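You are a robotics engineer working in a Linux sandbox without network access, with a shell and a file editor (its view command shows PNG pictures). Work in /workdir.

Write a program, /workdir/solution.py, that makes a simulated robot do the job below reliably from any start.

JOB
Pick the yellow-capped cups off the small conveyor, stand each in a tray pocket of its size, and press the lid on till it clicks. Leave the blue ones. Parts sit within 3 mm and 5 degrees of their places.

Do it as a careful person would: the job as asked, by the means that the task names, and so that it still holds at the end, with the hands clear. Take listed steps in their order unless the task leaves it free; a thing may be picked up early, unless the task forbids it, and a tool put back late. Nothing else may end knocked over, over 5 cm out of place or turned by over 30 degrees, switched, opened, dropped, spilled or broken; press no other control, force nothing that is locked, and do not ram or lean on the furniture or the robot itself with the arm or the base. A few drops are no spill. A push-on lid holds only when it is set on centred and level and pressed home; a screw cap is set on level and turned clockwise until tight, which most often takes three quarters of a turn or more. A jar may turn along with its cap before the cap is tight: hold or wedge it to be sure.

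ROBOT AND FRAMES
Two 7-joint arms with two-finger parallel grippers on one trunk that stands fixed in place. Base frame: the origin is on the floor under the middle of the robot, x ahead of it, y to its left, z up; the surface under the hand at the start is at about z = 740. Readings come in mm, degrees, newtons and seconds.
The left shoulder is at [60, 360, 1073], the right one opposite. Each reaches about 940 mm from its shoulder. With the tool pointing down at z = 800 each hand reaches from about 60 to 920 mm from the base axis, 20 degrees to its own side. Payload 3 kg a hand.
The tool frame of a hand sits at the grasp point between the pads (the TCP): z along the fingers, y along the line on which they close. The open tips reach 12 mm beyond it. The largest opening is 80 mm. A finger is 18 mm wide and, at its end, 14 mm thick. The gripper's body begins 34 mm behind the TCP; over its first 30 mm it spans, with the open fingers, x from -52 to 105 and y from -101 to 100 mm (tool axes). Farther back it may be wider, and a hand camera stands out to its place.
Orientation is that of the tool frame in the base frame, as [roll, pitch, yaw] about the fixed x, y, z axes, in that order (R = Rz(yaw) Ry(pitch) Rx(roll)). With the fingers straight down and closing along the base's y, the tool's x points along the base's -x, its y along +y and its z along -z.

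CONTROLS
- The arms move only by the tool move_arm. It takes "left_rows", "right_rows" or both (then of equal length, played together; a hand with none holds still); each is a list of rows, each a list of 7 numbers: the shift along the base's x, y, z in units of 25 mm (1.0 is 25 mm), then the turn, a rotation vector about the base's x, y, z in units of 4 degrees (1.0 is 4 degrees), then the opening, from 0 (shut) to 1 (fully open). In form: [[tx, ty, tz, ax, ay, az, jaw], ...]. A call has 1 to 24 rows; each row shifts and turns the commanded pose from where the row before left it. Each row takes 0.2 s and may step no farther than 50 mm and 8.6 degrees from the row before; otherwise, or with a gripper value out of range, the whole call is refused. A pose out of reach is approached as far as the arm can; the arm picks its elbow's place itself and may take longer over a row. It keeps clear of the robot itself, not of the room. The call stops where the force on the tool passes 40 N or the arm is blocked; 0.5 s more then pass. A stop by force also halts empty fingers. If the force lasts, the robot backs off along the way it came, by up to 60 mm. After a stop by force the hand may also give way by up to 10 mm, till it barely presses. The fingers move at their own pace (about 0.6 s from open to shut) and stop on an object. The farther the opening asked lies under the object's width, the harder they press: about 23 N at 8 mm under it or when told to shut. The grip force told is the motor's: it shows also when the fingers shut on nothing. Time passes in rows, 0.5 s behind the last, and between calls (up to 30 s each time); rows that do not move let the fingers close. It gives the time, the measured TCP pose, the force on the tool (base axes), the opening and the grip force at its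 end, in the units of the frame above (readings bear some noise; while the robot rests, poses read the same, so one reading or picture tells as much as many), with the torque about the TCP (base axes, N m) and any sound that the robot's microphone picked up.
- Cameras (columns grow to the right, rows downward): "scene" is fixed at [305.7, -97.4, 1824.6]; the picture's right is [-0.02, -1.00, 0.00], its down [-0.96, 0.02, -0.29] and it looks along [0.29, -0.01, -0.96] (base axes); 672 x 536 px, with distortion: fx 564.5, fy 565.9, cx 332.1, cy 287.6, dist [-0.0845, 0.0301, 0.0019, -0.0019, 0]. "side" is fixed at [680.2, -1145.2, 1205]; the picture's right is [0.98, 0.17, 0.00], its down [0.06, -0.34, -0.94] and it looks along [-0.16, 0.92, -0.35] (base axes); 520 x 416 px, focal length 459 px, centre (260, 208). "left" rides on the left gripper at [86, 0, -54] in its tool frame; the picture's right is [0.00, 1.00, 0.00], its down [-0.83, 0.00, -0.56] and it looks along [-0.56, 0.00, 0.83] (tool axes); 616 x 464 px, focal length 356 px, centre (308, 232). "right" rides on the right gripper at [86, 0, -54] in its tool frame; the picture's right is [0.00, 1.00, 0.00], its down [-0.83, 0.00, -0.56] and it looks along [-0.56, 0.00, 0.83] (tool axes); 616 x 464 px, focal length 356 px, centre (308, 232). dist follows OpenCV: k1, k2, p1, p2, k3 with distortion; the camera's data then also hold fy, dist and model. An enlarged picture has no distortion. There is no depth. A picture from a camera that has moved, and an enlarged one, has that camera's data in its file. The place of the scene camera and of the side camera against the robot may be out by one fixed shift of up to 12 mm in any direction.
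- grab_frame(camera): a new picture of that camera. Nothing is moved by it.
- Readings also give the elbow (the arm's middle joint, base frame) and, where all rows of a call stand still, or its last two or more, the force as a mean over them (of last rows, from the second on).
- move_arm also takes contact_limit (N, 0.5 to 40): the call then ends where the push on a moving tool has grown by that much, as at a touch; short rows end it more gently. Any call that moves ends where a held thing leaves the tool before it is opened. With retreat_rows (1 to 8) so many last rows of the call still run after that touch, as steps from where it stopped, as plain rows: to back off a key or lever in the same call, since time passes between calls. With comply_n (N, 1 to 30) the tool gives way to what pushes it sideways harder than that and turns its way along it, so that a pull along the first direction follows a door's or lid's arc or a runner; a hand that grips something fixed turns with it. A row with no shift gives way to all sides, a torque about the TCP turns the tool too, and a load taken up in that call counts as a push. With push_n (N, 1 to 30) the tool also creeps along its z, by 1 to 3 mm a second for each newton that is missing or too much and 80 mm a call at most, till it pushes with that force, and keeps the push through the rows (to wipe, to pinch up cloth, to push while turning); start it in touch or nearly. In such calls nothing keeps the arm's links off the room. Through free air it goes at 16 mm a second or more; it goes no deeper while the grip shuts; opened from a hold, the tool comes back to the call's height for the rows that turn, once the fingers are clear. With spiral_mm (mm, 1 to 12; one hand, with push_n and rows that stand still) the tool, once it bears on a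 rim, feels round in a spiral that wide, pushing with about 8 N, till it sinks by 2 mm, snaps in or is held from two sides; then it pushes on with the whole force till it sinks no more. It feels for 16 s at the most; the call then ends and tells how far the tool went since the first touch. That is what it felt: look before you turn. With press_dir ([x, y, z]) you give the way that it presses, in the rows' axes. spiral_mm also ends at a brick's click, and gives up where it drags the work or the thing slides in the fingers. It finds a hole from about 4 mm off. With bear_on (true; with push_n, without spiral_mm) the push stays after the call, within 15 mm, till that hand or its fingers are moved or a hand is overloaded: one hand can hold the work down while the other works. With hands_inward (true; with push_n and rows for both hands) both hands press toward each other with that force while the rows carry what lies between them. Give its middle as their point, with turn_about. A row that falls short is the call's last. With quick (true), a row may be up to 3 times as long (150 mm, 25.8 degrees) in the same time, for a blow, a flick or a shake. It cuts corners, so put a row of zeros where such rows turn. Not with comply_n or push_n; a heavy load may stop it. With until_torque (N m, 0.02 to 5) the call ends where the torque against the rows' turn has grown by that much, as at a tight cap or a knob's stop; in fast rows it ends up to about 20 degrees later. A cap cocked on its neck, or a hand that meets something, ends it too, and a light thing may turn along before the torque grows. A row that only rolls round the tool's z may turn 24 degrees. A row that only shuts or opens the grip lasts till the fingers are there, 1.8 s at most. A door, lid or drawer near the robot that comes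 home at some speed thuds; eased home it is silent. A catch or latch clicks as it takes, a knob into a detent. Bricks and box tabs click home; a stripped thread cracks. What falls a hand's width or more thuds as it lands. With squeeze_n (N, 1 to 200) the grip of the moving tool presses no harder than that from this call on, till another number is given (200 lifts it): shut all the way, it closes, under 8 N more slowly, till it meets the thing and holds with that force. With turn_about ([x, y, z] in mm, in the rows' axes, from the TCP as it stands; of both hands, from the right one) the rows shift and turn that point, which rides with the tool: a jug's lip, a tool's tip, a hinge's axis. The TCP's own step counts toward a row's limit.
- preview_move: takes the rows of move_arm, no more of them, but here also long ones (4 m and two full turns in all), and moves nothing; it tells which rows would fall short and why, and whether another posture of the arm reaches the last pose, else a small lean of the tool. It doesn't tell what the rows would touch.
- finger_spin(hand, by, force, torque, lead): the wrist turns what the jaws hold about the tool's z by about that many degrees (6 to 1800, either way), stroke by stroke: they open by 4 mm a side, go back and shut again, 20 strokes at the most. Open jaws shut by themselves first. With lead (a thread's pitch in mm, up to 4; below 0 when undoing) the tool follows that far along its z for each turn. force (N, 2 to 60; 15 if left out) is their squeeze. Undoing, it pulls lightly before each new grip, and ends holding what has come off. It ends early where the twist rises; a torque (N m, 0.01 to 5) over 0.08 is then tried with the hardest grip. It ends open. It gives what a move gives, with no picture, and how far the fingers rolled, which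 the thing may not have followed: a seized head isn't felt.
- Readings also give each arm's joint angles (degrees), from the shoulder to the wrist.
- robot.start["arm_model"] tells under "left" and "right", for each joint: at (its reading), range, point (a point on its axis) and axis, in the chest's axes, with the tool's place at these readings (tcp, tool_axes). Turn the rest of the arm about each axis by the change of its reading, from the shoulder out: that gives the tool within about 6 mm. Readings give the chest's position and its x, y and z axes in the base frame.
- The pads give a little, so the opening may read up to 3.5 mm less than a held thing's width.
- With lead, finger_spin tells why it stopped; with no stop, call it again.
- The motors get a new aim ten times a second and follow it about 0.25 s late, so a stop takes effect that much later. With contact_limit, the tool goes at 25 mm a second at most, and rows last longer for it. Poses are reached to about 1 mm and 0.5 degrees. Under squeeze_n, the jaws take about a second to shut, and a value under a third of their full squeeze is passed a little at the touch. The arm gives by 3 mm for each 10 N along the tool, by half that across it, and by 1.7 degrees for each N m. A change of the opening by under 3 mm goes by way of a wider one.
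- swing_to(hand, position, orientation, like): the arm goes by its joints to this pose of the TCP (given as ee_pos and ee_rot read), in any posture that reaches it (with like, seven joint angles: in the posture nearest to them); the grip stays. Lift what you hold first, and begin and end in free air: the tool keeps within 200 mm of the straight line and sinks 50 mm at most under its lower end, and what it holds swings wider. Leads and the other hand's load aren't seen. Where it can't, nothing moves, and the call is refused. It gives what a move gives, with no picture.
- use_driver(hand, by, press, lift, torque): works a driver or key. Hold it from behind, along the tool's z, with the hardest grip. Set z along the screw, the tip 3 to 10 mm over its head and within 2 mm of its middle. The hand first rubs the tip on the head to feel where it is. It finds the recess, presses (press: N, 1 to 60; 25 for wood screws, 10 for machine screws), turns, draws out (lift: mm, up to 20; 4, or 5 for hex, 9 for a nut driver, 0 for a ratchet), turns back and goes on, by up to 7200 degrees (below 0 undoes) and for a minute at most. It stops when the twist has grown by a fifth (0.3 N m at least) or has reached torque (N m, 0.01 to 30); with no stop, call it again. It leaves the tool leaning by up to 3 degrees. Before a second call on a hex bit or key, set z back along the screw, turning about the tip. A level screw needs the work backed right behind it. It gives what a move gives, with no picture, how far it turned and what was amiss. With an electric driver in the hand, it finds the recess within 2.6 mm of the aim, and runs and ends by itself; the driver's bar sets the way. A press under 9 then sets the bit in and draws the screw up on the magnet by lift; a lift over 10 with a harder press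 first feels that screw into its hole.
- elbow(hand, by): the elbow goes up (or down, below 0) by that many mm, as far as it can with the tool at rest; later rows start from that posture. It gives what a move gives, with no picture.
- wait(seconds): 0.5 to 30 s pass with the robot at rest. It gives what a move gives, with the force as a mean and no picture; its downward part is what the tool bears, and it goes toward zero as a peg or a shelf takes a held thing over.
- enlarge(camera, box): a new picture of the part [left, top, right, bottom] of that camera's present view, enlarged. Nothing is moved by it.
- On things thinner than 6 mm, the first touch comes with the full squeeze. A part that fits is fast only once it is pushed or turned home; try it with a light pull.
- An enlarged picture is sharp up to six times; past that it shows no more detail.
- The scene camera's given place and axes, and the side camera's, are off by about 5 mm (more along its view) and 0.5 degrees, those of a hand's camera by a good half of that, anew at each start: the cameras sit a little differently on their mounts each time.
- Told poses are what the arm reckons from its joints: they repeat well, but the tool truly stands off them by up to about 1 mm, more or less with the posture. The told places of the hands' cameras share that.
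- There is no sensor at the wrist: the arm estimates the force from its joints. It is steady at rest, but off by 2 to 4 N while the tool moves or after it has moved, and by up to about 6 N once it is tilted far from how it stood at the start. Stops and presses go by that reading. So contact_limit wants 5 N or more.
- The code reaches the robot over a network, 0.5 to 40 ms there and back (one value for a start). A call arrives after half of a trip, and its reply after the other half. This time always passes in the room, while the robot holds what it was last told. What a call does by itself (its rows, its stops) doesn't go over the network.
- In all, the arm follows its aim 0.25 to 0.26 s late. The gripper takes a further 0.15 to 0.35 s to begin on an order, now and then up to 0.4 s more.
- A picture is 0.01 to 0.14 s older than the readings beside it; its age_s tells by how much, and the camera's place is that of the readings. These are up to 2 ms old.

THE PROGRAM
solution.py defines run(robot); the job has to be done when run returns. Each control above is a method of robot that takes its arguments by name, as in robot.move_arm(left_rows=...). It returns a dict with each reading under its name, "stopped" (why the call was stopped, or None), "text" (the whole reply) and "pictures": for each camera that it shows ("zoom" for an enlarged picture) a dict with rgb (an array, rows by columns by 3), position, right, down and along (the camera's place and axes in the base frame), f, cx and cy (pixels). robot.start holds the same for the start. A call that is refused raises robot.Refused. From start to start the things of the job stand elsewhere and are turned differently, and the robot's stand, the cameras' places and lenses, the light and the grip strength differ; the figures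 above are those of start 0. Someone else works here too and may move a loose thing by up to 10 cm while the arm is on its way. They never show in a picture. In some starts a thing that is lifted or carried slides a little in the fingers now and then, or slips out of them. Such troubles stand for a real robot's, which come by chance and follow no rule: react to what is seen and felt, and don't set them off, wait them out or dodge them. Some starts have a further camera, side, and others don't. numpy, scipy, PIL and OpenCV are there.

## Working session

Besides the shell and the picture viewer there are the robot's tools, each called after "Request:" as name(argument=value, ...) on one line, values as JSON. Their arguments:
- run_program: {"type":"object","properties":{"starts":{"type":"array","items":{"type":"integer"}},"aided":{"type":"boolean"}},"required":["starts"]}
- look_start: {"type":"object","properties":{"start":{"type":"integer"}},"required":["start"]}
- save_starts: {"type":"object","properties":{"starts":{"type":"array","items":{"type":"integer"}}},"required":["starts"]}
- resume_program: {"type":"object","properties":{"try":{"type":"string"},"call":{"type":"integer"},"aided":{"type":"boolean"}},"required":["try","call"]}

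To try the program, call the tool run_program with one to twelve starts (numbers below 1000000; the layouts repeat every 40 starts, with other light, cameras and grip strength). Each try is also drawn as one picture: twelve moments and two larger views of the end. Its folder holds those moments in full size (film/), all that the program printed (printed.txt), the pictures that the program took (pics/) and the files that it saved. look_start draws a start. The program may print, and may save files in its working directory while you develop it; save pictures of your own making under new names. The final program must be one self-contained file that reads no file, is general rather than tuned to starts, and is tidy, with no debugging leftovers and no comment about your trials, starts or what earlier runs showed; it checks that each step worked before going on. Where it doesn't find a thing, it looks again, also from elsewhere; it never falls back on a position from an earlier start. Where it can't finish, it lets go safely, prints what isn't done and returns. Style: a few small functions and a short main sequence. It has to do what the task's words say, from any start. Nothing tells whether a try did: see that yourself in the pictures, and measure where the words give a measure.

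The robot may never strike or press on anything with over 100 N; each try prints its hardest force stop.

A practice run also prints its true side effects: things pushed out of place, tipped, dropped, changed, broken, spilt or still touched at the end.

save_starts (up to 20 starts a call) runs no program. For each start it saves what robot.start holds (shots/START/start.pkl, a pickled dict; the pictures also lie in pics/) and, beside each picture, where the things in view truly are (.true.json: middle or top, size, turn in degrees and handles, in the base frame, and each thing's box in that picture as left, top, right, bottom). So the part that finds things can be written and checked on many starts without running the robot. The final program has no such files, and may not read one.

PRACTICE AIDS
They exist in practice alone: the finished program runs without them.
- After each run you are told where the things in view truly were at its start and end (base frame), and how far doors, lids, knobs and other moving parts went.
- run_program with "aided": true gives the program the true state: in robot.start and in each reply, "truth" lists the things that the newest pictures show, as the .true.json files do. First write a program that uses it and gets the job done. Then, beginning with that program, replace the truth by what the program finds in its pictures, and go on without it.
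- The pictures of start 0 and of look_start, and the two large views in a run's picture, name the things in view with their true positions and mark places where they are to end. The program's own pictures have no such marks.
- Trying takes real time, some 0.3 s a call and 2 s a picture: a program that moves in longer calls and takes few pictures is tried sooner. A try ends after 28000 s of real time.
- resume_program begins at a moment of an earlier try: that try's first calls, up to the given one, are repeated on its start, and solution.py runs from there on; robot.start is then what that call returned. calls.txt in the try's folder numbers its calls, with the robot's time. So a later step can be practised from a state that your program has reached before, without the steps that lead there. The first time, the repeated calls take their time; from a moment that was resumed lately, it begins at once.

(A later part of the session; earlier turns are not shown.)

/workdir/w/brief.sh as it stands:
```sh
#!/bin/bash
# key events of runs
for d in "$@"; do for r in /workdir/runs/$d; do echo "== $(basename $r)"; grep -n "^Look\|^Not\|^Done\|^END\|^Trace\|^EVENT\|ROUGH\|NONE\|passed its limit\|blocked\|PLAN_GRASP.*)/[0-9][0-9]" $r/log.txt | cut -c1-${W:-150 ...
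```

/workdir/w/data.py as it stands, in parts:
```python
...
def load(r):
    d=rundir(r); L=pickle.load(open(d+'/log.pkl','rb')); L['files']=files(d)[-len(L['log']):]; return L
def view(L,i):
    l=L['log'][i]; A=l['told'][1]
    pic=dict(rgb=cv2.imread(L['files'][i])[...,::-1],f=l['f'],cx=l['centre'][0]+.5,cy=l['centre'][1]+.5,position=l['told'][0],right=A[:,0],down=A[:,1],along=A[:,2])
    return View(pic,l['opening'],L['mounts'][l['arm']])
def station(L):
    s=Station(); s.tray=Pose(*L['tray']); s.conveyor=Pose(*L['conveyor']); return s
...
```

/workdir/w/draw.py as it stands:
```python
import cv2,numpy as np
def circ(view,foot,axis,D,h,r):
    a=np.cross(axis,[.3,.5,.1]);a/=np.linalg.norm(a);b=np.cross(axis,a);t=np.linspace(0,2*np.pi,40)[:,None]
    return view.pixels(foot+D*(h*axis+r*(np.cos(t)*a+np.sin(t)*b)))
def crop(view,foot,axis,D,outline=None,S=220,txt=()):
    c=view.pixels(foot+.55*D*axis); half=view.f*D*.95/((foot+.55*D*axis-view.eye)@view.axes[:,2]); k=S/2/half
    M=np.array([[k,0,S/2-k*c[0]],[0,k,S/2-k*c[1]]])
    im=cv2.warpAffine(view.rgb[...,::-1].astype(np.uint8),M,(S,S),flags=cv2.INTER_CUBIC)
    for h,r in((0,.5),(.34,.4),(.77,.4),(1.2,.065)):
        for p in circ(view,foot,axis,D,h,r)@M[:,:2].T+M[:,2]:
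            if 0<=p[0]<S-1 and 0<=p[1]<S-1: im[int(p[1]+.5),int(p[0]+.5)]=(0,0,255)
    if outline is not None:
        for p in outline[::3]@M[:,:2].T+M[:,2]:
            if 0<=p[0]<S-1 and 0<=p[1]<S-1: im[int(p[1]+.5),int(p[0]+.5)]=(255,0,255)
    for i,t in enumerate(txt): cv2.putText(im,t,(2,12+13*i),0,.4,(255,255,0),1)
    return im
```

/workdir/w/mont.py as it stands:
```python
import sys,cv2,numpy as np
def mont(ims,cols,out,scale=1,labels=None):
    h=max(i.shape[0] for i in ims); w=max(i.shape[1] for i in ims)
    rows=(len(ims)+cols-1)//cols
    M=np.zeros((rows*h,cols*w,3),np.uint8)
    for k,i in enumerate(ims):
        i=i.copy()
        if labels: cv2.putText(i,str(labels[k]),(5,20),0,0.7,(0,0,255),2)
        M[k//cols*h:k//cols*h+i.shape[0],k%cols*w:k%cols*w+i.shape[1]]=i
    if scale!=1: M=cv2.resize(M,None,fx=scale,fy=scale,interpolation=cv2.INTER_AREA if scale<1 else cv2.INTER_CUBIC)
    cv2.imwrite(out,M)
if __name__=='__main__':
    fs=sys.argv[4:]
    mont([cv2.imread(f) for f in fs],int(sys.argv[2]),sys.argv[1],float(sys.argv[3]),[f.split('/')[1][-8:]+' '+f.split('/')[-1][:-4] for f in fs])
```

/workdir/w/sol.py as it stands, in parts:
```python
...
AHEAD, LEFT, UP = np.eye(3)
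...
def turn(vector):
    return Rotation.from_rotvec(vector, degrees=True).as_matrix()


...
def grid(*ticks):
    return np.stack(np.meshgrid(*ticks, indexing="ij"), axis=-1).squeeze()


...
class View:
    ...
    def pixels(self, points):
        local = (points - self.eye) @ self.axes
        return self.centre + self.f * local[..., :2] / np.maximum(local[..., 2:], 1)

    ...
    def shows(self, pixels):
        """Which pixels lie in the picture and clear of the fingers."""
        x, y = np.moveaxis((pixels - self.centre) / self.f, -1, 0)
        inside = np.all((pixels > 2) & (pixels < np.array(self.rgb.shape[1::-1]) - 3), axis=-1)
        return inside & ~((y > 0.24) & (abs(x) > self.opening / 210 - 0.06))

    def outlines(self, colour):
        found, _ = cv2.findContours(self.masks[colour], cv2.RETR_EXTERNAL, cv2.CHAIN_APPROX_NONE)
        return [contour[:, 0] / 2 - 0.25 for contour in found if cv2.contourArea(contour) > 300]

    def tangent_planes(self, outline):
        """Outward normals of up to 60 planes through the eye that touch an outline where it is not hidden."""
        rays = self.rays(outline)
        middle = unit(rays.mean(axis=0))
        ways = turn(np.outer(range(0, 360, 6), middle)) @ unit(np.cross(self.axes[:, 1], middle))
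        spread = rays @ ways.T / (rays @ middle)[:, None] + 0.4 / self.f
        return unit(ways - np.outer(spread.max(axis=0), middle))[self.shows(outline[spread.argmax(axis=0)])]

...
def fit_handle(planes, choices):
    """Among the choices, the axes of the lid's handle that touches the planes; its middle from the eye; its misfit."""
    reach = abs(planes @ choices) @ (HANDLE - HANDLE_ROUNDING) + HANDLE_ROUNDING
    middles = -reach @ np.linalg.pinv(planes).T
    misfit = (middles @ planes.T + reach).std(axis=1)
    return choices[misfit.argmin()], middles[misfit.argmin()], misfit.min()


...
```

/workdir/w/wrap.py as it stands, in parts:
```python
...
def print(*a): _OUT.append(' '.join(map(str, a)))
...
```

```bash
cd /workdir; w/brief.sh '021_start59' '021_start43'; tail -32 runs/021_start59/log.txt | cut -c1-230
```

```text
== 021_start59
43:PLAN_GRASP y28(762,-632,752)/100 az 114 right yaw -66 lean -105 at [-4.7 -0.   2. ] op 33 [true small ye d=[ 0.6  0.9 -0.4] tilt 97 yaw -121.0] (0.
47:PLAN_GRASP y28(760,-633,752)/97 az 120 right ROUGH yaw 90 lean 97 at [0.  3.3 1.5] op 39 [true small ye d=[-1.3  0.3 -0.2] tilt 97 yaw -121.0] (0.7
52:EVENT test drop cup 16
54:Looking again: what the hand held has slipped out.
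64:PLAN_GRASP y28(421,-318,752)/98 az 116 right yaw 116 lean 45 at [-0.3  0.   6. ] op 33 [true small ye d=[-0.5 -0.3 -0.1] tilt 97 yaw -95.0] (0.7s)
68:PLAN_GRASP y28(420,-318,752)/96 az 117 right yaw 117 lean 40 at [-2.5  0.   7.2] op 33 [true small ye d=[-1.3 -0.5 -0. ] tilt 97 yaw -95.0] (0.6s)
73:EVENT test drop cup 18
74:EVENT moved small yellow-capped cup [420.0, -318.0, 782.0] [387.0, -255.0, 752.0] tilt 97 t 112.4
76:Looking again: what the hand held has slipped out.
86:PLAN_GRASP y28(387,-256,752)/103 az 123 right yaw 123 lean 50 at [-0.1 -0.   5.7] op 33 [true small ye d=[-0.9 -0.2  0.1] tilt 97 yaw -131.0] (1.1s
90:PLAN_GRASP y28(387,-257,752)/97 az 126 right yaw 126 lean 45 at [-0.4 -0.   6.1] op 33 [true small ye d=[-0.8 -0.4 -0.2] tilt 97 yaw -131.0] (1.1s)
95:EVENT test drop cup 14
97:Looking again: what the hand held has slipped out.
107:PLAN_GRASP y28(434,-334,752)/98 az 124 right yaw 124 lean 45 at [-0.4  0.   6. ] op 33 [true small ye d=[ 0.1  0.2 -0.2] tilt 97 yaw -121.0] (1.0s
111:PLAN_GRASP y28(434,-334,752)/97 az 124 right yaw 124 lean 45 at [-0.3  0.   6. ] op 33 [true small ye d=[-0.3  0.3 -0.2] tilt 97 yaw -121.0] (1.2s
118:EVENT moved small yellow-capped cup [405.0, -291.0, 760.0] [406.0, -297.0, 757.0] tilt 0 t 178.0
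231:EVENT slide medium yellow-capped cup [20.1  0.3  3.4] tilt 37 t 324.7
233:EVENT slide medium yellow-capped cup [-1.1  0.5 -4.2] tilt 17 t 330.7
235:EVENT slide medium yellow-capped cup [-9.7  2.  46.7] tilt 0 t 331.8
237:Looking again: what the hand held has slipped out.
315:EVENT test drop lid 14
317:Looking again: what the hand held has slipped out.
329:Looking again: the hand met something on the way down.
342:Looking again: the hand met something on the way down.
369:EVENT moved clear lid [473.0, 168.0, 783.0] [407.0, 141.0, 783.0] tilt 0 t 503.2
375:Looking again: the grip did not hold.
402:Done: the cups are packed and the lid has clicked.
404:END t 550.8 calls 341 pics 68
== 021_start43
77:EVENT test drop cup 5
79:Looking again: what the hand held has slipped out.
116:EVENT test drop cup 2
117:EVENT moved large yellow-capped cup [564.0, 65.0, 797.0] [650.0, 16.0, 759.0] tilt 97 t 151.7
119:Looking again: what the hand held has slipped out.
134:PLAN_GRASP y36(654,13,759)/90 az -32 right ROUGH yaw 190 lean 72 at [-0.   4.3 -0. ] op 51 [true large ye d=[ 5.2 -4.3  0.1] tilt 97 yaw -25.0] (2
138:PLAN_GRASP y44(648,15,760)/109 az -26 right ROUGH yaw 0 lean 97 at [-13.1  -5.5   5. ] op 55 [true large ye d=[ 0.3 -1.6  0.2] tilt 97 yaw -25.0] 
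141:EVENT moved large yellow-capped cup [651.0, 17.0, 758.0] [657.0, 14.0, 758.0] tilt 97 t 179.6
146:EVENT moved large yellow-capped cup [413.0, -292.0, 760.0] [402.0, -293.0, 758.0] tilt 97 t 188.6
156:PLAN_GRASP y44(400,-293,759)/106 az -14 right yaw -14 lean 55 at [2.5 0.  1.8] op 46 [true large ye d=[-0.3 -0.3  0.8] tilt 97 yaw 45.0] (1.0s)
160:PLAN_GRASP y44(399,-293,759)/106 az -13 right yaw -13 lean 55 at [2.5 0.  1.8] op 46 [true large ye d=[-0.7 -0.5  0.8] tilt 97 yaw 45.0] (0.8s)
165:EVENT test drop cup 11
166:EVENT moved large yellow-capped cup [401.0, -293.0, 789.0] [453.0, -365.0, 767.0] tilt 1 t 211.3
168:Looking again: what the hand held has slipped out.
307:PLAN_GRASP y28(695,-352,820)/15 az 12 right yaw 32 lean 0 at [ 0.  -0.   7.6] op 33 [true small ye d=[-4.3 -0.   0.8] tilt 10 yaw -83.0] (0.7s)
311:PLAN_GRASP y28(699,-353,820)/11 az 4 right yaw 4 lean 0 at [0.  0.  7.6] op 33 [true small ye d=[-0.7 -0.5  0.1] tilt 10 yaw -83.0] (0.8s)
334:EVENT test drop lid 10
336:Looking again: what the hand held has slipped out.
369:  #312 t480 r 10 {'push_n': 22} [565.7, -171.1, 827.0] [-180.0, 0.2, -90.3] F [-0.8, -1.0, -3.1] op 17.8 stopped in row 4 (right hand): the force 
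375:Done: the cups are packed and the lid has clicked.
377:END t 489.5 calls 317 pics 69
  #318 t509 r 1  [472.0, 168.6, 821.2] [179.8, 0.2, -68.9] F [-1.0, 0.0, 0.8] op 40.0  
  #319 t510 r 1  [472.3, 169.0, 851.1] [179.7, -0.1, -68.8] F [-0.1, -2.0, 0.4] op 40.0  
Looking again: the grip did not hold.
  #320 t512 r 5  [472.2, 169.1, 851.1] [179.7, -0.1, -68.8] F [0.6, -1.2, 1.0] op 40.0  
  #321 t513 r 2  [472.6, 168.9, 899.6] [179.7, -0.1, -68.8] F [-0.3, -0.7, -1.5] op 40.0  
  #322 t516 r 14  [390.2, 169.0, 965.7] [179.9, 0.2, -180.0] F [-1.1, -1.2, -0.2] op 80.0  
  #323 PIC 63 recover
   seen  | loose 0 missing 0 lid [406.5 141.2 740. ] 112.0
  #324 t519 r 10  [522.7, -169.4, 911.3] [-179.9, -0.2, 179.2] F [-0.6, 0.5, 0.6] op 80.0  
  #325 PIC 64 inspect_tray
FIT_TRAY [ 567.1 -170.2  740. ] -1.02  (0.0s)
   seen y36(602,-145,771)* y44(542,-80,775)* b28(745,-165,818)/5 | loose 0 missing 0 lid [406.5 141.2 740. ] 112.0
  #326 t523 r 15  [414.0, 121.8, 918.8] [180.0, -0.1, -67.7] F [0.2, 0.5, -0.2] op 80.0  
  #327 PIC 65 pick_lid
   seen  | loose 0 missing 0 lid [406.5 141.5 740. ] 112.0
  #328 t525 r 1  [406.9, 141.2, 900.6] [-180.0, 0.0, -67.9] F [-1.3, 0.4, -0.6] op 40.0  
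  #329 t528 r 3 {'contact_limit': 8} [406.1, 141.9, 820.3] [-180.0, 0.0, -68.4] F [-0.3, -0.7, 1.1] op 40.0  
  #330 t530 r 1  [406.1, 141.8, 820.3] [-179.9, 0.0, -68.3] F [0.2, -0.4, 1.0] op 17.9  
  #331 t530 r 1  [406.9, 141.7, 850.7] [180.0, 0.0, -67.9] F [-2.5, -1.0, -1.2] op 17.9  
  #332 t534 r 15  [567.2, -170.8, 901.0] [-179.8, 0.1, -91.2] F [-1.9, -1.5, -1.5] op 17.9  
  #333 PIC 66 handle_offset
  #334 t538 r 3 {'contact_limit': 8} [567.6, -168.7, 832.0] [179.9, -0.1, -90.8] F [-1.5, -3.3, 0.6] op 17.9 stopped in row 3 (right hand): the force on the tool changed by as much as was asked; the  
  #335 t541 r 10 {'push_n': 22} [567.1, -170.3, 829.1] [-179.7, 0.3, -90.8] F [-9.8, -9.5, 21.0] op 17.9  snap
  #336 t542 r 1  [566.9, -170.4, 829.2] [-179.6, 0.3, -90.8] F [-0.8, 0.4, 0.4] op 29.0  
  #337 t544 r 2  [567.7, -168.8, 891.8] [179.8, -0.1, -90.8] F [0.0, -0.7, -1.7] op 29.0  
  #338 t544 r 1  [567.4, -168.7, 900.9] [179.8, -0.1, -90.7] F [-0.6, -0.8, 0.9] op 29.0  
  #339 t547 r 12  [546.4, -169.0, 930.2] [179.9, 0.1, 178.6] F [-1.7, -1.1, 0.5] op 79.8  
  #340 PIC 67 close_tray
   seen b28(745,-164,819) | loose 0 missing 0 lid [ 566.5 -169.7  749.4] 89.2
Done: the cups are packed and the lid has clicked.
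  #341 t551 r 13  [330.5, -620.1, 1033.7] [180.0, 0.0, -179.9] F [-0.4, -0.2, 0.5] op 79.8  
END t 550.8 calls 341 pics 68
```

View /workdir/runs/021_start59/film.png

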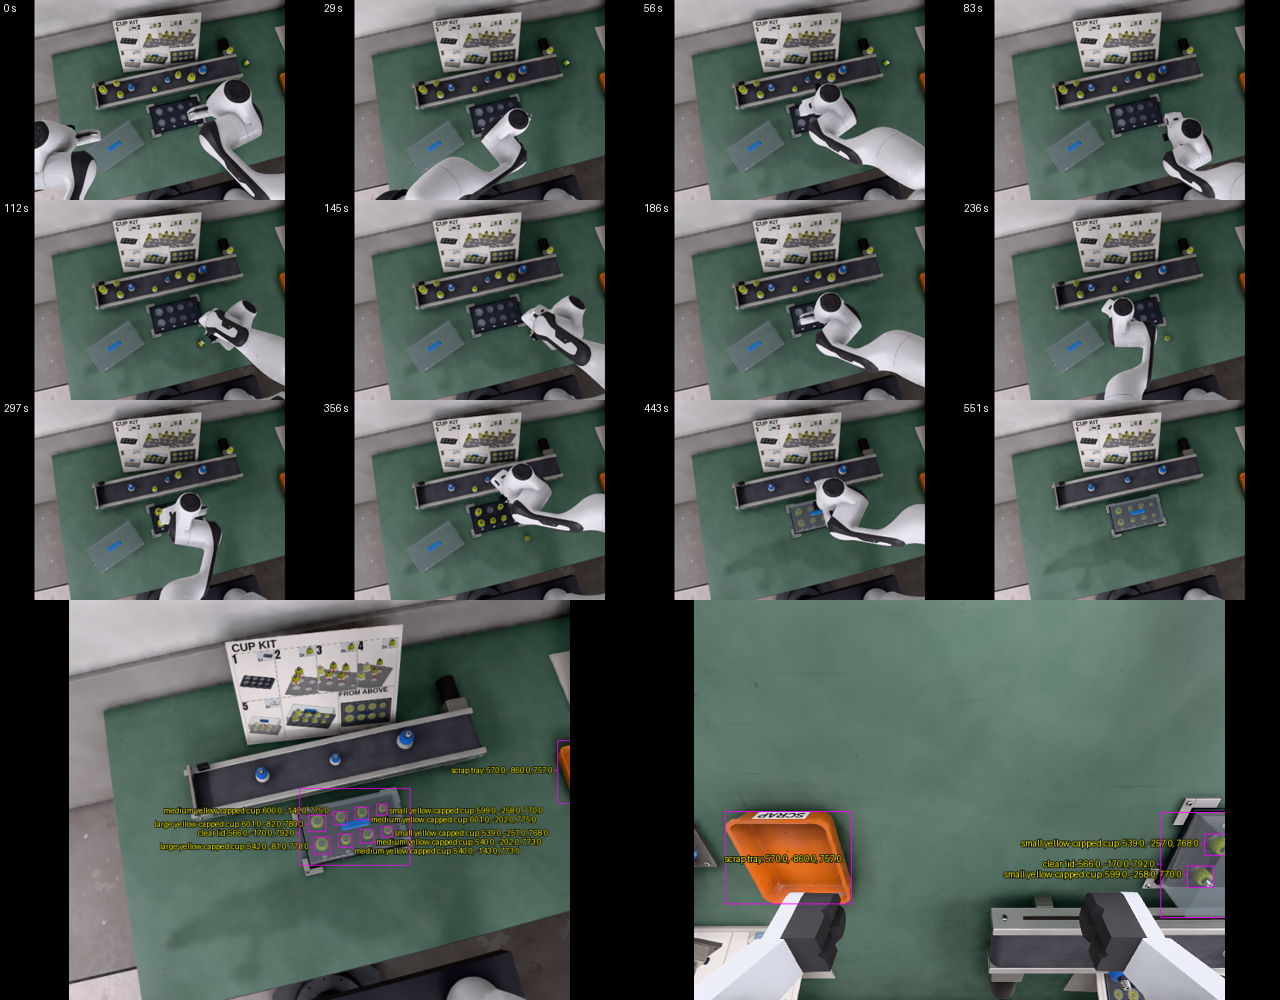

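```bash
cd /workdir; sed -n 305,376p runs/021_start59/log.txt | cut -c1-200; python3 - <<'EOF'
import pickle
d=pickle.load(open('/workdir/runs/021_start59/log.pkl','rb'))
for i,e in enumerate(d['log']):
    if i>50:
        print(i,e['n'],e['tag'],[(t['name'][:9],t['centre'],t.get('tilt')) for t in e['truth'] if 'lid' in t['name'] or 'tray' in t['name'] or 'large y' in t['name']])
EOF
```

```text
  #268 PIC 52 inspect_tray
FIT_TRAY [ 563.7 -169.5  740. ] 0.19  (0.0s)
   seen b28(745,-165,818)/5 | loose 0 missing 0 lid [472.6 169.2 740. ] 111.2
  #269 t424 r 14  [479.0, 150.4, 918.6] [179.9, 0.2, -68.2] F [0.4, -0.9, 0.4] op 80.0  
  #270 PIC 53 pick_lid
   seen  | loose 0 missing 0 lid [472.1 170.1 740. ] 111.8
  #271 t425 r 1  [472.5, 169.4, 899.6] [-179.8, -0.4, -68.5] F [0.3, -2.5, -0.8] op 40.0  
  #272 t429 r 3 {'contact_limit': 8} [471.9, 170.2, 820.9] [180.0, 0.3, -68.3] F [0.2, -1.0, 0.9] op 40.0  
  #273 t430 r 1  [472.0, 170.2, 821.1] [-179.9, 0.3, -68.3] F [-0.9, -3.9, 2.1] op 17.9  
  #274 t431 r 1  [472.0, 169.8, 850.3] [179.6, -0.2, -68.3] F [-0.5, -1.1, -1.6] op 17.9  
EVENT test drop lid 14
  #275 t435 r 16  [563.6, -169.5, 902.4] [-179.5, 0.2, -89.6] F [-0.1, -2.4, 1.4] op 27.8  thud
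Looking again: what the hand held has slipped out.
  #276 t437 r 5  [563.6, -169.5, 902.4] [-179.5, 0.2, -89.6] F [0.4, -1.4, 1.2] op 0.0  
  #277 t440 r 12  [482.3, -168.5, 964.8] [179.7, 0.3, -179.9] F [-1.0, -1.7, -0.7] op 79.8  
  #278 PIC 54 recover
   seen b28(746,-164,818)/4 | loose 0 missing 0 lid [ 562.9 -169.4  747.8] 90.3
  #279 t443 r 12  [563.3, -191.0, 925.9] [179.9, -0.4, -89.5] F [-1.0, -0.3, 0.5] op 79.8  
  #280 PIC 55 pick_lid
   seen  | loose 0 missing 0 lid [ 568.8 -162.2  742.3] 87.9
  #281 t445 r 2  [559.8, -166.8, 900.0] [-175.8, 3.9, -92.5] F [0.8, -0.1, 0.4] op 39.8  
  #282 t449 r 3 {'contact_limit': 8} [563.2, -168.0, 826.2] [-176.5, 4.0, -92.0] F [-1.6, -0.6, 1.4] op 39.8 stopped in row 3 (right hand): the force on the tool changed by as much as was asked; the  
  #283 t449 r 1  [563.2, -168.0, 826.2] [-176.5, 4.0, -92.0] F [-1.8, -0.5, 1.8] op 39.8  
  #284 t450 r 1  [561.8, -168.8, 854.7] [-176.4, 4.0, -92.0] F [-1.2, -0.1, 1.1] op 39.8  snap
Looking again: the hand met something on the way down.
  #285 t452 r 5  [561.3, -168.0, 855.7] [-176.4, 4.0, -92.0] F [-0.1, -1.1, 0.8] op 39.8  
  #286 t453 r 2  [561.3, -167.8, 900.2] [-176.2, 4.1, -92.0] F [-1.1, -1.1, 1.1] op 39.8  
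  #287 t456 r 12  [480.0, -169.0, 965.0] [-179.8, 0.2, -179.6] F [-0.5, -1.0, 0.0] op 79.8  
  #288 PIC 56 recover
   seen b28(745,-165,819) | loose 0 missing 0 lid [ 563.  -169.3  748.2] 90.3
  #289 t459 r 12  [562.8, -189.5, 926.6] [179.6, -0.1, -89.5] F [-2.0, -0.2, -0.1] op 79.8  
  #290 PIC 57 pick_lid
   seen  | loose 0 missing 0 lid [ 571.8 -165.6  744.1] 87.9
  #291 t461 r 2  [559.5, -168.3, 900.0] [-174.0, 2.0, -92.4] F [-0.3, 0.0, 1.3] op 39.8  
  #292 t464 r 3 {'contact_limit': 8} [563.1, -167.4, 827.3] [-174.1, 2.0, -92.4] F [-2.4, 0.4, 2.2] op 39.8 stopped in row 3 (right hand): the force on the tool changed by as much as was asked; the  
  #293 t465 r 1  [563.1, -167.4, 827.4] [-174.0, 2.0, -92.4] F [-3.2, 0.2, 1.1] op 39.8  
  #294 t466 r 1  [559.7, -168.3, 857.2] [-174.0, 2.0, -92.4] F [-1.7, -0.2, 1.7] op 39.8  
Looking again: the hand met something on the way down.
  #295 t468 r 5  [559.8, -168.2, 857.2] [-174.0, 2.0, -92.4] F [-1.3, 0.3, 1.2] op 39.8  
  #296 t468 r 2  [559.9, -167.7, 899.7] [-174.0, 2.1, -92.4] F [-0.4, -0.6, 1.0] op 39.8  
  #297 t471 r 12  [478.7, -169.7, 964.6] [-179.9, 0.2, -179.7] F [0.5, -1.4, 0.1] op 79.8  
  #298 PIC 58 recover
   seen b28(743,-164,820)/7 | loose 0 missing 0 lid [ 563.4 -169.2  747.7] 90.3
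  #299 t475 r 12  [564.2, -190.0, 926.3] [-180.0, 0.0, -89.3] F [0.2, -0.6, -1.0] op 79.8  
  #300 PIC 59 pick_lid
   seen  | loose 0 missing 0 lid [ 569.4 -165.6  743.7] 88.1
  #301 t476 r 1  [561.7, -167.7, 900.0] [-175.9, 1.8, -92.3] F [-2.1, -0.7, -0.1] op 39.8  
  #302 t480 r 3 {'contact_limit': 8} [562.8, -168.4, 826.0] [-176.0, 1.8, -91.8] F [-1.4, -1.4, 0.1] op 39.8 stopped in row 3 (right hand): the force on the tool changed by as much as was asked; the  
  #303 t482 r 1  [563.6, -168.6, 826.5] [-176.2, 2.3, -91.6] F [2.9, -1.1, 0.3] op 19.0  
  #304 t482 r 1  [561.0, -168.5, 852.6] [-176.0, 2.1, -91.9] F [-1.1, -1.0, -1.7] op 17.9  pop
  #305 t486 r 15  [473.3, 170.4, 886.7] [-180.0, -0.3, -69.2] F [-2.0, -1.0, -1.1] op 17.9  
  #306 t489 r 2 {'contact_limit': 8} [472.8, 168.9, 820.0] [-180.0, 0.5, -68.9] F [1.0, -0.9, 1.2] op 17.9  
  #307 t490 r 1  [472.2, 168.8, 818.7] [-179.6, 0.2, -68.4] F [-0.4, -0.5, 0.2] op 29.0  
  #308 t492 r 3  [471.7, 168.1, 900.1] [-179.5, 0.2, -68.4] F [-1.0, 0.1, 2.7] op 29.0  
  #309 t495 r 14  [389.4, 168.3, 965.1] [179.7, 0.1, 179.9] F [-0.4, -0.3, 0.5] op 79.8  
  #310 PIC 60 put_down
   seen  | loose 0 missing 0 lid [472.1 168.5 740. ] 111.5
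  #311 t498 r 10  [519.9, -170.0, 910.9] [179.9, -0.1, -179.6] F [-0.1, -0.6, -0.3] op 79.8  
  #312 PIC 61 inspect_tray
FIT_TRAY [ 566.9 -170.   740. ] -1.02  (0.0s)
   seen b28(745,-164,818)/4 | loose 0 missing 0 lid [472.1 168.5 740. ] 111.5
  #313 t502 r 14  [478.9, 149.6, 916.8] [-179.9, -0.1, -68.2] F [-1.6, -2.0, 0.3] op 79.8  
  #314 PIC 62 pick_lid
   seen  | loose 0 missing 0 lid [472.2 168.6 740. ] 111.2
EVENT moved clear lid [473.0, 168.0, 783.0] [407.0, 141.0, 783.0] tilt 0 t 503.2
  #315 t503 r 1  [472.3, 168.4, 900.5] [-179.8, 0.0, -68.9] F [-0.9, 0.5, 0.1] op 39.8  
  #316 t507 r 3 {'contact_limit': 8} [472.0, 168.6, 821.2] [179.8, 0.2, -68.9] F [-0.7, -1.0, -0.7] op 39.8  
  #317 t508 r 1  [472.0, 168.6, 821.2] [179.8, 0.2, -68.9] F [-1.2, 0.2, 0.7] op 0.0  
  #318 t509 r 1  [472.0, 168.6, 821.2] [179.8, 0.2, -68.9] F [-1.0, 0.0, 0.8] op 40.0  
  #319 t510 r 1  [472.3, 169.0, 851.1] [179.7, -0.1, -68.8] F [-0.1, -2.0, 0.4] op 40.0  
Looking again: the grip did not hold.
  #320 t512 r 5  [472.2, 169.1, 851.1] [179.7, -0.1, -68.8] F [0.6, -1.2, 1.0] op 40.0  
51 263 seat_cup [('large yel', [538.0, -81.0, 776.0], 0), ('large yel', [598.0, -82.0, 776.0], 0), ('clear lid', [473.0, 170.0, 783.0], 0), ('black poc', [564.0, -170.0, 749.0], 0)]
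52 268 inspect_tray [('large yel', [538.0, -81.0, 776.0], 0), ('large yel', [598.0, -82.0, 776.0], 0), ('clear lid', [473.0, 170.0, 783.0], 0), ('black poc', [564.0, -170.0, 749.0], 0)]
53 270 pick_lid [('large yel', [538.0, -81.0, 776.0], 0), ('large yel', [598.0, -82.0, 776.0], 0), ('clear lid', [473.0, 170.0, 783.0], 0), ('black poc', [564.0, -170.0, 749.0], 0)]
54 278 recover [('large yel', [538.0, -81.0, 776.0], 0), ('large yel', [598.0, -82.0, 776.0], 0), ('clear lid', [564.0, -170.0, 790.0], 0), ('black poc', [564.0, -170.0, 749.0], 0)]
55 280 pick_lid [('large yel', [538.0, -81.0, 776.0], 0), ('large yel', [598.0, -82.0, 776.0], 0), ('clear lid', [564.0, -170.0, 790.0], 0), ('black poc', [564.0, -170.0, 749.0], 0)]
56 288 recover [('large yel', [538.0, -81.0, 776.0], 0), ('large yel', [598.0, -82.0, 776.0], 0), ('clear lid', [564.0, -170.0, 790.0], 0), ('black poc', [564.0, -170.0, 749.0], 0)]
57 290 pick_lid [('large yel', [538.0, -81.0, 776.0], 0), ('large yel', [598.0, -82.0, 776.0], 0), ('clear lid', [564.0, -170.0, 790.0], 0), ('black poc', [564.0, -170.0, 749.0], 0)]
58 298 recover [('large yel', [538.0, -81.0, 776.0], 0), ('large yel', [598.0, -82.0, 776.0], 0), ('clear lid', [564.0, -170.0, 790.0], 0), ('black poc', [564.0, -170.0, 749.0], 0)]
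59 300 pick_lid [('large yel', [538.0, -81.0, 776.0], 0), ('large yel', [598.0, -82.0, 776.0], 0), ('clear lid', [564.0, -170.0, 790.0], 0), ('black poc', [564.0, -170.0, 749.0], 0)]
60 310 put_down [('large yel', [542.0, -81.0, 778.0], 2), ('large yel', [601.0, -83.0, 780.0], 2), ('clear lid', [473.0, 168.0, 783.0], 0), ('black poc', [567.0, -170.0, 752.0], 2)]
61 312 inspect_tray [('large yel', [542.0, -81.0, 778.0], 2), ('large yel', [601.0, -83.0, 780.0], 2), ('clear lid', [473.0, 168.0, 783.0], 0), ('black poc', [567.0, -170.0, 752.0], 2)]
62 314 pick_lid [('large yel', [542.0, -81.0, 778.0], 2), ('large yel', [601.0, -83.0, 780.0], 2), ('clear lid', [473.0, 168.0, 783.0], 0), ('black poc', [567.0, -170.0, 752.0], 2)]
63 323 recover [('large yel', [542.0, -81.0, 778.0], 2), ('large yel', [601.0, -83.0, 780.0], 2), ('clear lid', [407.0, 141.0, 783.0], 0), ('black poc', [567.0, -170.0, 752.0], 2)]
64 325 inspect_tray [('large yel', [542.0, -81.0, 778.0], 2), ('large yel', [601.0, -83.0, 780.0], 2), ('clear lid', [407.0, 141.0, 783.0], 0), ('black poc', [567.0, -170.0, 752.0], 2)]
65 327 pick_lid [('large yel', [542.0, -81.0, 778.0], 2), ('large yel', [601.0, -83.0, 780.0], 2), ('clear lid', [407.0, 141.0, 783.0], 0), ('black poc', [567.0, -170.0, 752.0], 2)]
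66 333 handle_offset [('large yel', [542.0, -81.0, 778.0], 2), ('large yel', [601.0, -83.0, 780.0], 2), ('clear lid', [567.0, -171.0, 864.0], 0), ('black poc', [567.0, -170.0, 752.0], 2)]
67 340 close_tray [('large yel', [542.0, -81.0, 778.0], 2), ('large yel', [601.0, -82.0, 780.0], 2), ('clear lid', [566.0, -170.0, 792.0], 2), ('black poc', [568.0, -170.0, 752.0], 2)]
```

```bash
cd /workdir; cat w/pics.py w/data.py | head -70; export OMP_NUM_THREADS=1; python3 w/pics.py 021_start59 2 1 54 55 57 67
```

```text
import sys,glob,cv2,pickle,os
sys.path.insert(0,'/workdir/w')
from mont import mont
def files(run):
    return sorted([f for f in glob.glob(run+'/pics/*.png') if not os.path.basename(f).startswith('000_')],key=lambda f:int(os.path.basename(f).split('_')[0]))
if __name__=='__main__':
    run=glob.glob('/workdir/runs/'+sys.argv[1]+'*')[0]; F=files(run); idx=[int(a) for a in sys.argv[4:]]
    mont([cv2.imread(F[i]) for i in idx],int(sys.argv[2]),'/workdir/w/m1.png',float(sys.argv[3]),idx)
import sys,glob,pickle,cv2,numpy as np
sys.path.insert(0,'/workdir/w')
import sol
from sol import *
from pics import files
from mont import mont
from draw import crop
np.set_printoptions(precision=2,suppress=True,linewidth=200)
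def rundir(r): return glob.glob('/workdir/runs/%03d_start%s'%(int(str(r).split('.')[0]),(str(r)+'.*').split('.')[1]))[0]
def load(r):
    d=rundir(r); L=pickle.load(open(d+'/log.pkl','rb')); L['files']=files(d)[-len(L['log']):]; return L
def view(L,i):
    l=L['log'][i]; A=l['told'][1]
    pic=dict(rgb=cv2.imread(L['files'][i])[...,::-1],f=l['f'],cx=l['centre'][0]+.5,cy=l['centre'][1]+.5,position=l['told'][0],right=A[:,0],down=A[:,1],along=A[:,2])
    return View(pic,l['opening'],L['mounts'][l['arm']])
def station(L):
    s=Station(); s.tray=Pose(*L['tray']); s.conveyor=Pose(*L['conveyor']); return s
def samples(runs,skip=1):
    for r in runs:
        L=load(r)
        for i,l in list(enumerate(L['log']))[::skip]:
            if l['opening']<38 or not l['truth']: continue
            v=view(L,i)
            for col in('yellow','blue'):
                for o in v.outlines(col):
                    T=[t for t in l['truth'] if col+'-capped' in t['name'] and norm(v.pixels(np.array(t['centre']))-o.mean(0))<.25*np.ptp(o,axis=0).max()]
                    if len(T)==1: yield r,i,l['tag'],v,col,o,T[0]
```

View /workdir/w/m1.png

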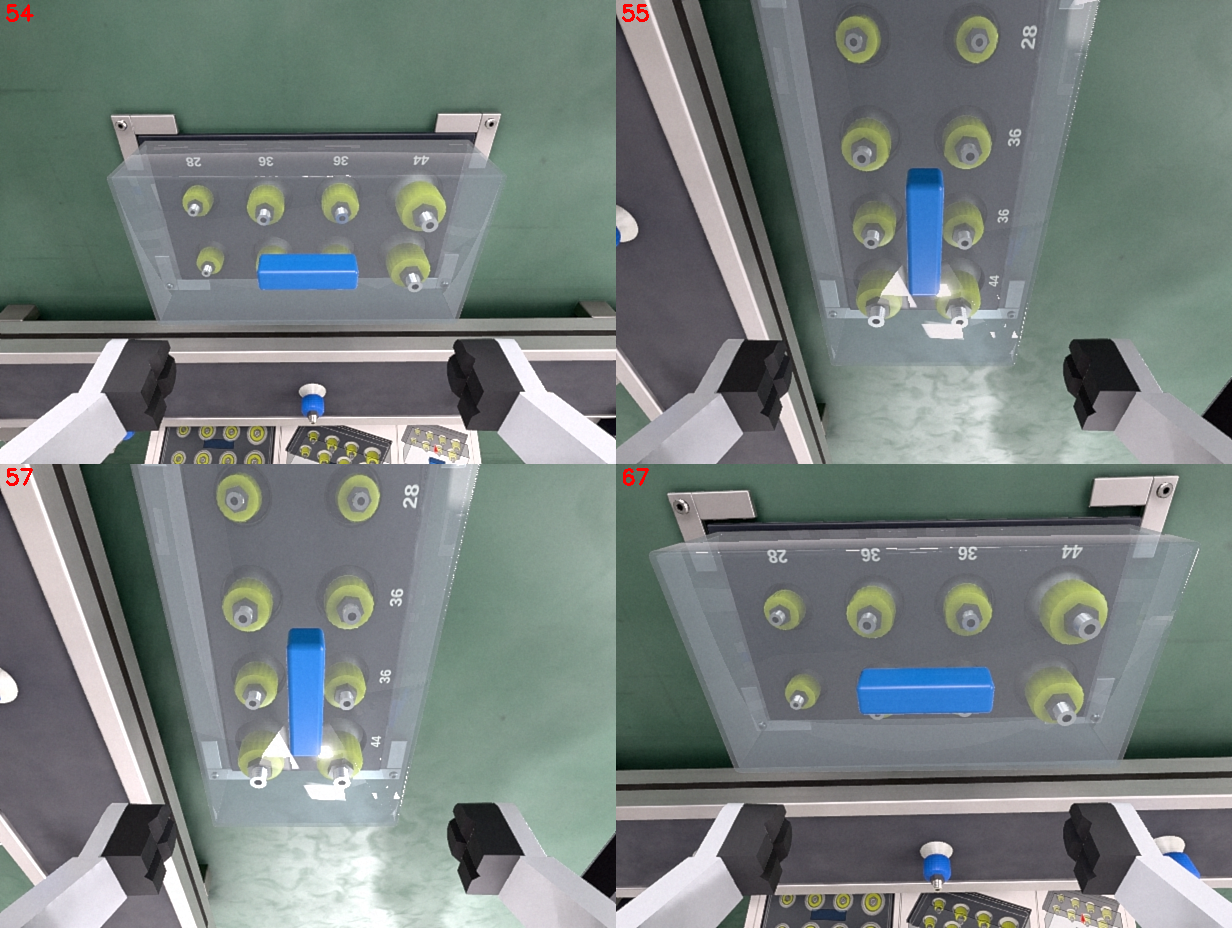

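```bash
cd /workdir; export OMP_NUM_THREADS=1; cat > w/t10.py <<'EOF'
from data import *
import os
for d in sorted(glob.glob('/workdir/runs/0[12]*')):
    n,s=os.path.basename(d).split('_start')
    if int(n)<12 or not os.path.exists(d+'/log.pkl'): continue
    L=load(f'{int(n)}.{s}')
    if not L['tray']: continue
    st=station(L)
    for i,l in enumerate(L['log']):
        T=[t for t in l['truth'] or [] if 'lid' in t['name']]
        if not T or l['opening']<38 or T[0]['centre'][2]<784.5: continue
        t=T[0]; v=view(L,i)
        for o in v.outlines('blue'):
            if norm(v.pixels(np.array(t['centre'])+31*UP)-o.mean(0))>30 or not v.shows(o).all(): continue
            P=v.tangent_planes(o)
            a,sg,m=fit_handle(P, turn(np.outer(np.arange(0,180,.25),UP)))
            leans = turn(grid(range(-30, 31, 2), range(-30, 31, 2), range(-20, 21)).reshape(-1, 3))
            a2,sg2,m2=fit_handle(P,a@leans)
            c=lambda a,sg: v.eye+sg-31.7*a[:,2]-t['centre']
            print(n,s,i,l['tag'][:9],'z',t['centre'][2],'tilt',t['tilt'],'d %.0f'%norm(sg),'level %.2f'%m,c(a,sg),'lean %.2f'%m2,'%.0f'%np.degrees(np.arccos(a2[2,2])),c(a2,sg2))
EOF
python3 w/t10.py
```

```text
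012 6 59 close_tra z 789.0 tilt 0 d 188 level 0.07 [ 0.45  0.16 -0.17] lean 0.07 0 [ 0.45  0.16 -0.17]
012 7 57 close_tra z 789.0 tilt 0 d 188 level 0.05 [-0.8   0.35  0.48] lean 0.05 0 [-0.8   0.35  0.48]
012 8 60 close_tra z 789.0 tilt 0 d 191 level 0.06 [ 1.16 -0.19  0.34] lean 0.06 0 [ 1.16 -0.19  0.34]
013 10 60 close_tra z 789.0 tilt 0 d 197 level 0.05 [-1.64  1.38 -0.6 ] lean 0.05 0 [-1.64  1.38 -0.6 ]
013 11 56 close_tra z 789.0 tilt 0 d 189 level 0.07 [0.   0.91 0.59] lean 0.07 0 [0.   0.91 0.59]
013 12 59 close_tra z 789.0 tilt 0 d 192 level 0.05 [-2.2   1.33  0.18] lean 0.05 0 [-2.2   1.33  0.18]
013 13 56 close_tra z 789.0 tilt 0 d 197 level 0.06 [ 0.2   0.13 -0.77] lean 0.06 0 [ 0.2   0.13 -0.77]
013 19 66 close_tra z 789.0 tilt 0 d 199 level 0.06 [ 1.28  0.92 -0.15] lean 0.06 0 [ 1.28  0.92 -0.15]
013 9 56 close_tra z 789.0 tilt 0 d 194 level 0.05 [-0.39  1.32  0.45] lean 0.05 0 [-0.39  1.32  0.45]
014 14 43 close_tra z 789.0 tilt 0 d 198 level 0.06 [-2.54  0.35  0.32] lean 0.06 0 [-2.54  0.35  0.32]
014 15 48 close_tra z 789.0 tilt 0 d 189 level 0.06 [ 0.51 -0.64  0.7 ] lean 0.06 0 [ 0.51 -0.64  0.7 ]
014 16 42 close_tra z 789.0 tilt 0 d 203 level 0.08 [-0.62 -0.64  0.27] lean 0.08 0 [-0.62 -0.64  0.27]
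014 17 42 close_tra z 789.0 tilt 0 d 191 level 0.08 [ 0.97  0.1  -0.08] lean 0.08 2 [1.82 0.08 0.24]
014 18 42 close_tra z 789.0 tilt 0 d 196 level 0.06 [-0.58  0.54 -0.2 ] lean 0.06 0 [-0.58  0.54 -0.2 ]
014 20 43 close_tra z 789.0 tilt 0 d 197 level 0.08 [-0.92  0.72  0.48] lean 0.07 2 [-0.08  0.74  0.81]
015 24 63 recover z 804.0 tilt 7 d 261 level 0.52 [ 8.26  2.74 -6.62] lean 0.14 8 [ 0.14 -3.04  0.66]
015 24 64 pick_lid z 804.0 tilt 7 d 181 level 0.21 [4.12 4.66 2.37] lean 0.11 10 [ 1.37 -2.9  -3.03]
015 24 69 close_tra z 789.0 tilt 0 d 192 level 0.07 [ 1.58  0.63 -0.84] lean 0.07 0 [ 1.58  0.63 -0.84]
016 21 38 close_tra z 789.0 tilt 0 d 191 level 0.05 [ 0.76 -1.01  0.37] lean 0.05 0 [ 0.76 -1.01  0.37]
020 25 67 close_tra z 789.0 tilt 0 d 194 level 0.06 [-1.49  0.85  0.64] lean 0.06 0 [-1.49  0.85  0.64]
020 26 60 recover z 799.0 tilt 6 d 250 level 0.28 [-2.12  2.03 -2.58] lean 0.14 6 [-0.05  0.77 -0.83]
020 26 61 pick_lid z 799.0 tilt 6 d 195 level 0.38 [-3.48  2.39 -2.8 ] lean 0.23 9 [-0.62 -6.02  5.37]
020 26 66 close_tra z 789.0 tilt 0 d 197 level 0.06 [-1.02 -0.56  0.53] lean 0.06 0 [-1.02 -0.56  0.53]
020 27 63 close_tra z 789.0 tilt 0 d 193 level 0.06 [-0.21  0.82 -0.4 ] lean 0.06 0 [-0.21  0.82 -0.4 ]
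020 28 53 recover z 802.0 tilt 13 d 246 level 0.34 [3.57 5.73 0.94] lean 0.12 16 [-1.18  0.18  0.84]
020 28 54 pick_lid z 802.0 tilt 13 d 201 level 1.95 [ 2.53  6.58 -8.17] lean 1.75 17 [ 6.07 -7.82  5.71]
020 28 55 pick_lid z 802.0 tilt 13 d 196 level 0.59 [ 3.33  6.65 -2.8 ] lean 0.15 12 [0.46 2.3  0.19]
020 28 60 close_tra z 789.0 tilt 0 d 196 level 0.07 [-0.1   1.09  0.09] lean 0.07 2 [-0.96  1.09 -0.17]
020 29 57 close_tra z 789.0 tilt 0 d 195 level 0.07 [-0.69  0.8   0.74] lean 0.07 0 [-0.69  0.8   0.74]
021 40 88 close_tra z 789.0 tilt 0 d 195 level 0.08 [-1.57  0.09  0.3 ] lean 0.07 2 [-2.43  0.09  0.02]
021 43 62 recover z 798.0 tilt 6 d 259 level 0.27 [-1.21  1.66 -3.11] lean 0.14 6 [ 0.71  0.23 -1.38]
021 43 63 pick_lid z 798.0 tilt 6 d 197 level 0.56 [-2.75  3.31 -4.52] lean 0.43 6 [ 0.57  1.36 -2.76]
021 43 68 close_tra z 789.0 tilt 0 d 197 level 0.07 [-0.67 -0.19  0.18] lean 0.07 0 [-0.67 -0.19  0.18]
021 59 54 recover z 790.0 tilt 0 d 257 level 0.09 [-1.06  0.63  0.78] lean 0.09 0 [-1.06  0.63  0.78]
021 59 55 pick_lid z 790.0 tilt 0 d 193 level 0.53 [-0.56  1.18 -2.02] lean 0.51 6 [ 1.72  4.85 -4.95]
021 59 56 recover z 790.0 tilt 0 d 259 level 0.08 [-0.99  0.72  1.25] lean 0.08 0 [-0.99  0.72  1.25]
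021 59 57 pick_lid z 790.0 tilt 0 d 192 level 0.54 [-0.15  1.2  -1.72] lean 0.53 6 [ 3.25  3.05 -3.21]
021 59 58 recover z 790.0 tilt 0 d 260 level 0.10 [-0.58  0.8   0.67] lean 0.10 0 [-0.58  0.8   0.67]
021 59 59 pick_lid z 790.0 tilt 0 d 192 level 0.54 [ 0.12  1.14 -1.89] lean 0.52 4 [ 2.37  3.02 -3.44]
021 59 67 close_tra z 792.0 tilt 2 d 190 level 0.09 [-1.86  0.37  0.06] lean 0.05 2 [-1.01  0.36  0.38]
021 61 59 close_tra z 789.0 tilt 0 d 192 level 0.08 [-2.13  0.82 -0.03] lean 0.08 0 [-2.13  0.82 -0.03]
021 62 52 close_tra z 789.0 tilt 0 d 192 level 0.07 [0.44 1.67 1.01] lean 0.06 2 [-0.42  1.68  0.74]
021 63 78 close_tra z 789.0 tilt 0 d 187 level 0.07 [-0.73 -0.63  0.55] lean 0.07 0 [-0.73 -0.63  0.55]
```

```bash
cd /workdir; export OMP_NUM_THREADS=1; cat w/draw.py | head -20; cat > w/t11.py <<'EOF'
from data import *
ims=[]
for r,i in (('21.59',55),('20.28',54),('21.43',63),('20.26',61)):
    L=load(r); v=view(L,i)
    o=max(v.outlines('blue'),key=len)
    im=cv2.resize(np.uint8(v.rgb[...,::-1]),None,fx=3,fy=3)
    for p in v.outlines('blue'): cv2.polylines(im,[np.int32(p*3+1)],True,(0,0,255),1)
    c=np.int32(o.mean(0)*3); ims.append(im[c[1]-260:c[1]+260,c[0]-160:c[0]+160])
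mont(ims,4,'/workdir/w/m1.png',1,[0,1,2,3])
EOF
python3 w/t11.py
```

```text
import cv2,numpy as np
def circ(view,foot,axis,D,h,r):
    a=np.cross(axis,[.3,.5,.1]);a/=np.linalg.norm(a);b=np.cross(axis,a);t=np.linspace(0,2*np.pi,40)[:,None]
    return view.pixels(foot+D*(h*axis+r*(np.cos(t)*a+np.sin(t)*b)))
def crop(view,foot,axis,D,outline=None,S=220,txt=()):
    c=view.pixels(foot+.55*D*axis); half=view.f*D*.95/((foot+.55*D*axis-view.eye)@view.axes[:,2]); k=S/2/half
    M=np.array([[k,0,S/2-k*c[0]],[0,k,S/2-k*c[1]]])
    im=cv2.warpAffine(view.rgb[...,::-1].astype(np.uint8),M,(S,S),flags=cv2.INTER_CUBIC)
    for h,r in((0,.5),(.34,.4),(.77,.4),(1.2,.065)):
        for p in circ(view,foot,axis,D,h,r)@M[:,:2].T+M[:,2]:
            if 0<=p[0]<S-1 and 0<=p[1]<S-1: im[int(p[1]+.5),int(p[0]+.5)]=(0,0,255)
    if outline is not None:
        for p in outline[::3]@M[:,:2].T+M[:,2]:
            if 0<=p[0]<S-1 and 0<=p[1]<S-1: im[int(p[1]+.5),int(p[0]+.5)]=(255,0,255)
    for i,t in enumerate(txt): cv2.putText(im,t,(2,12+13*i),0,.4,(255,255,0),1)
    return im
```

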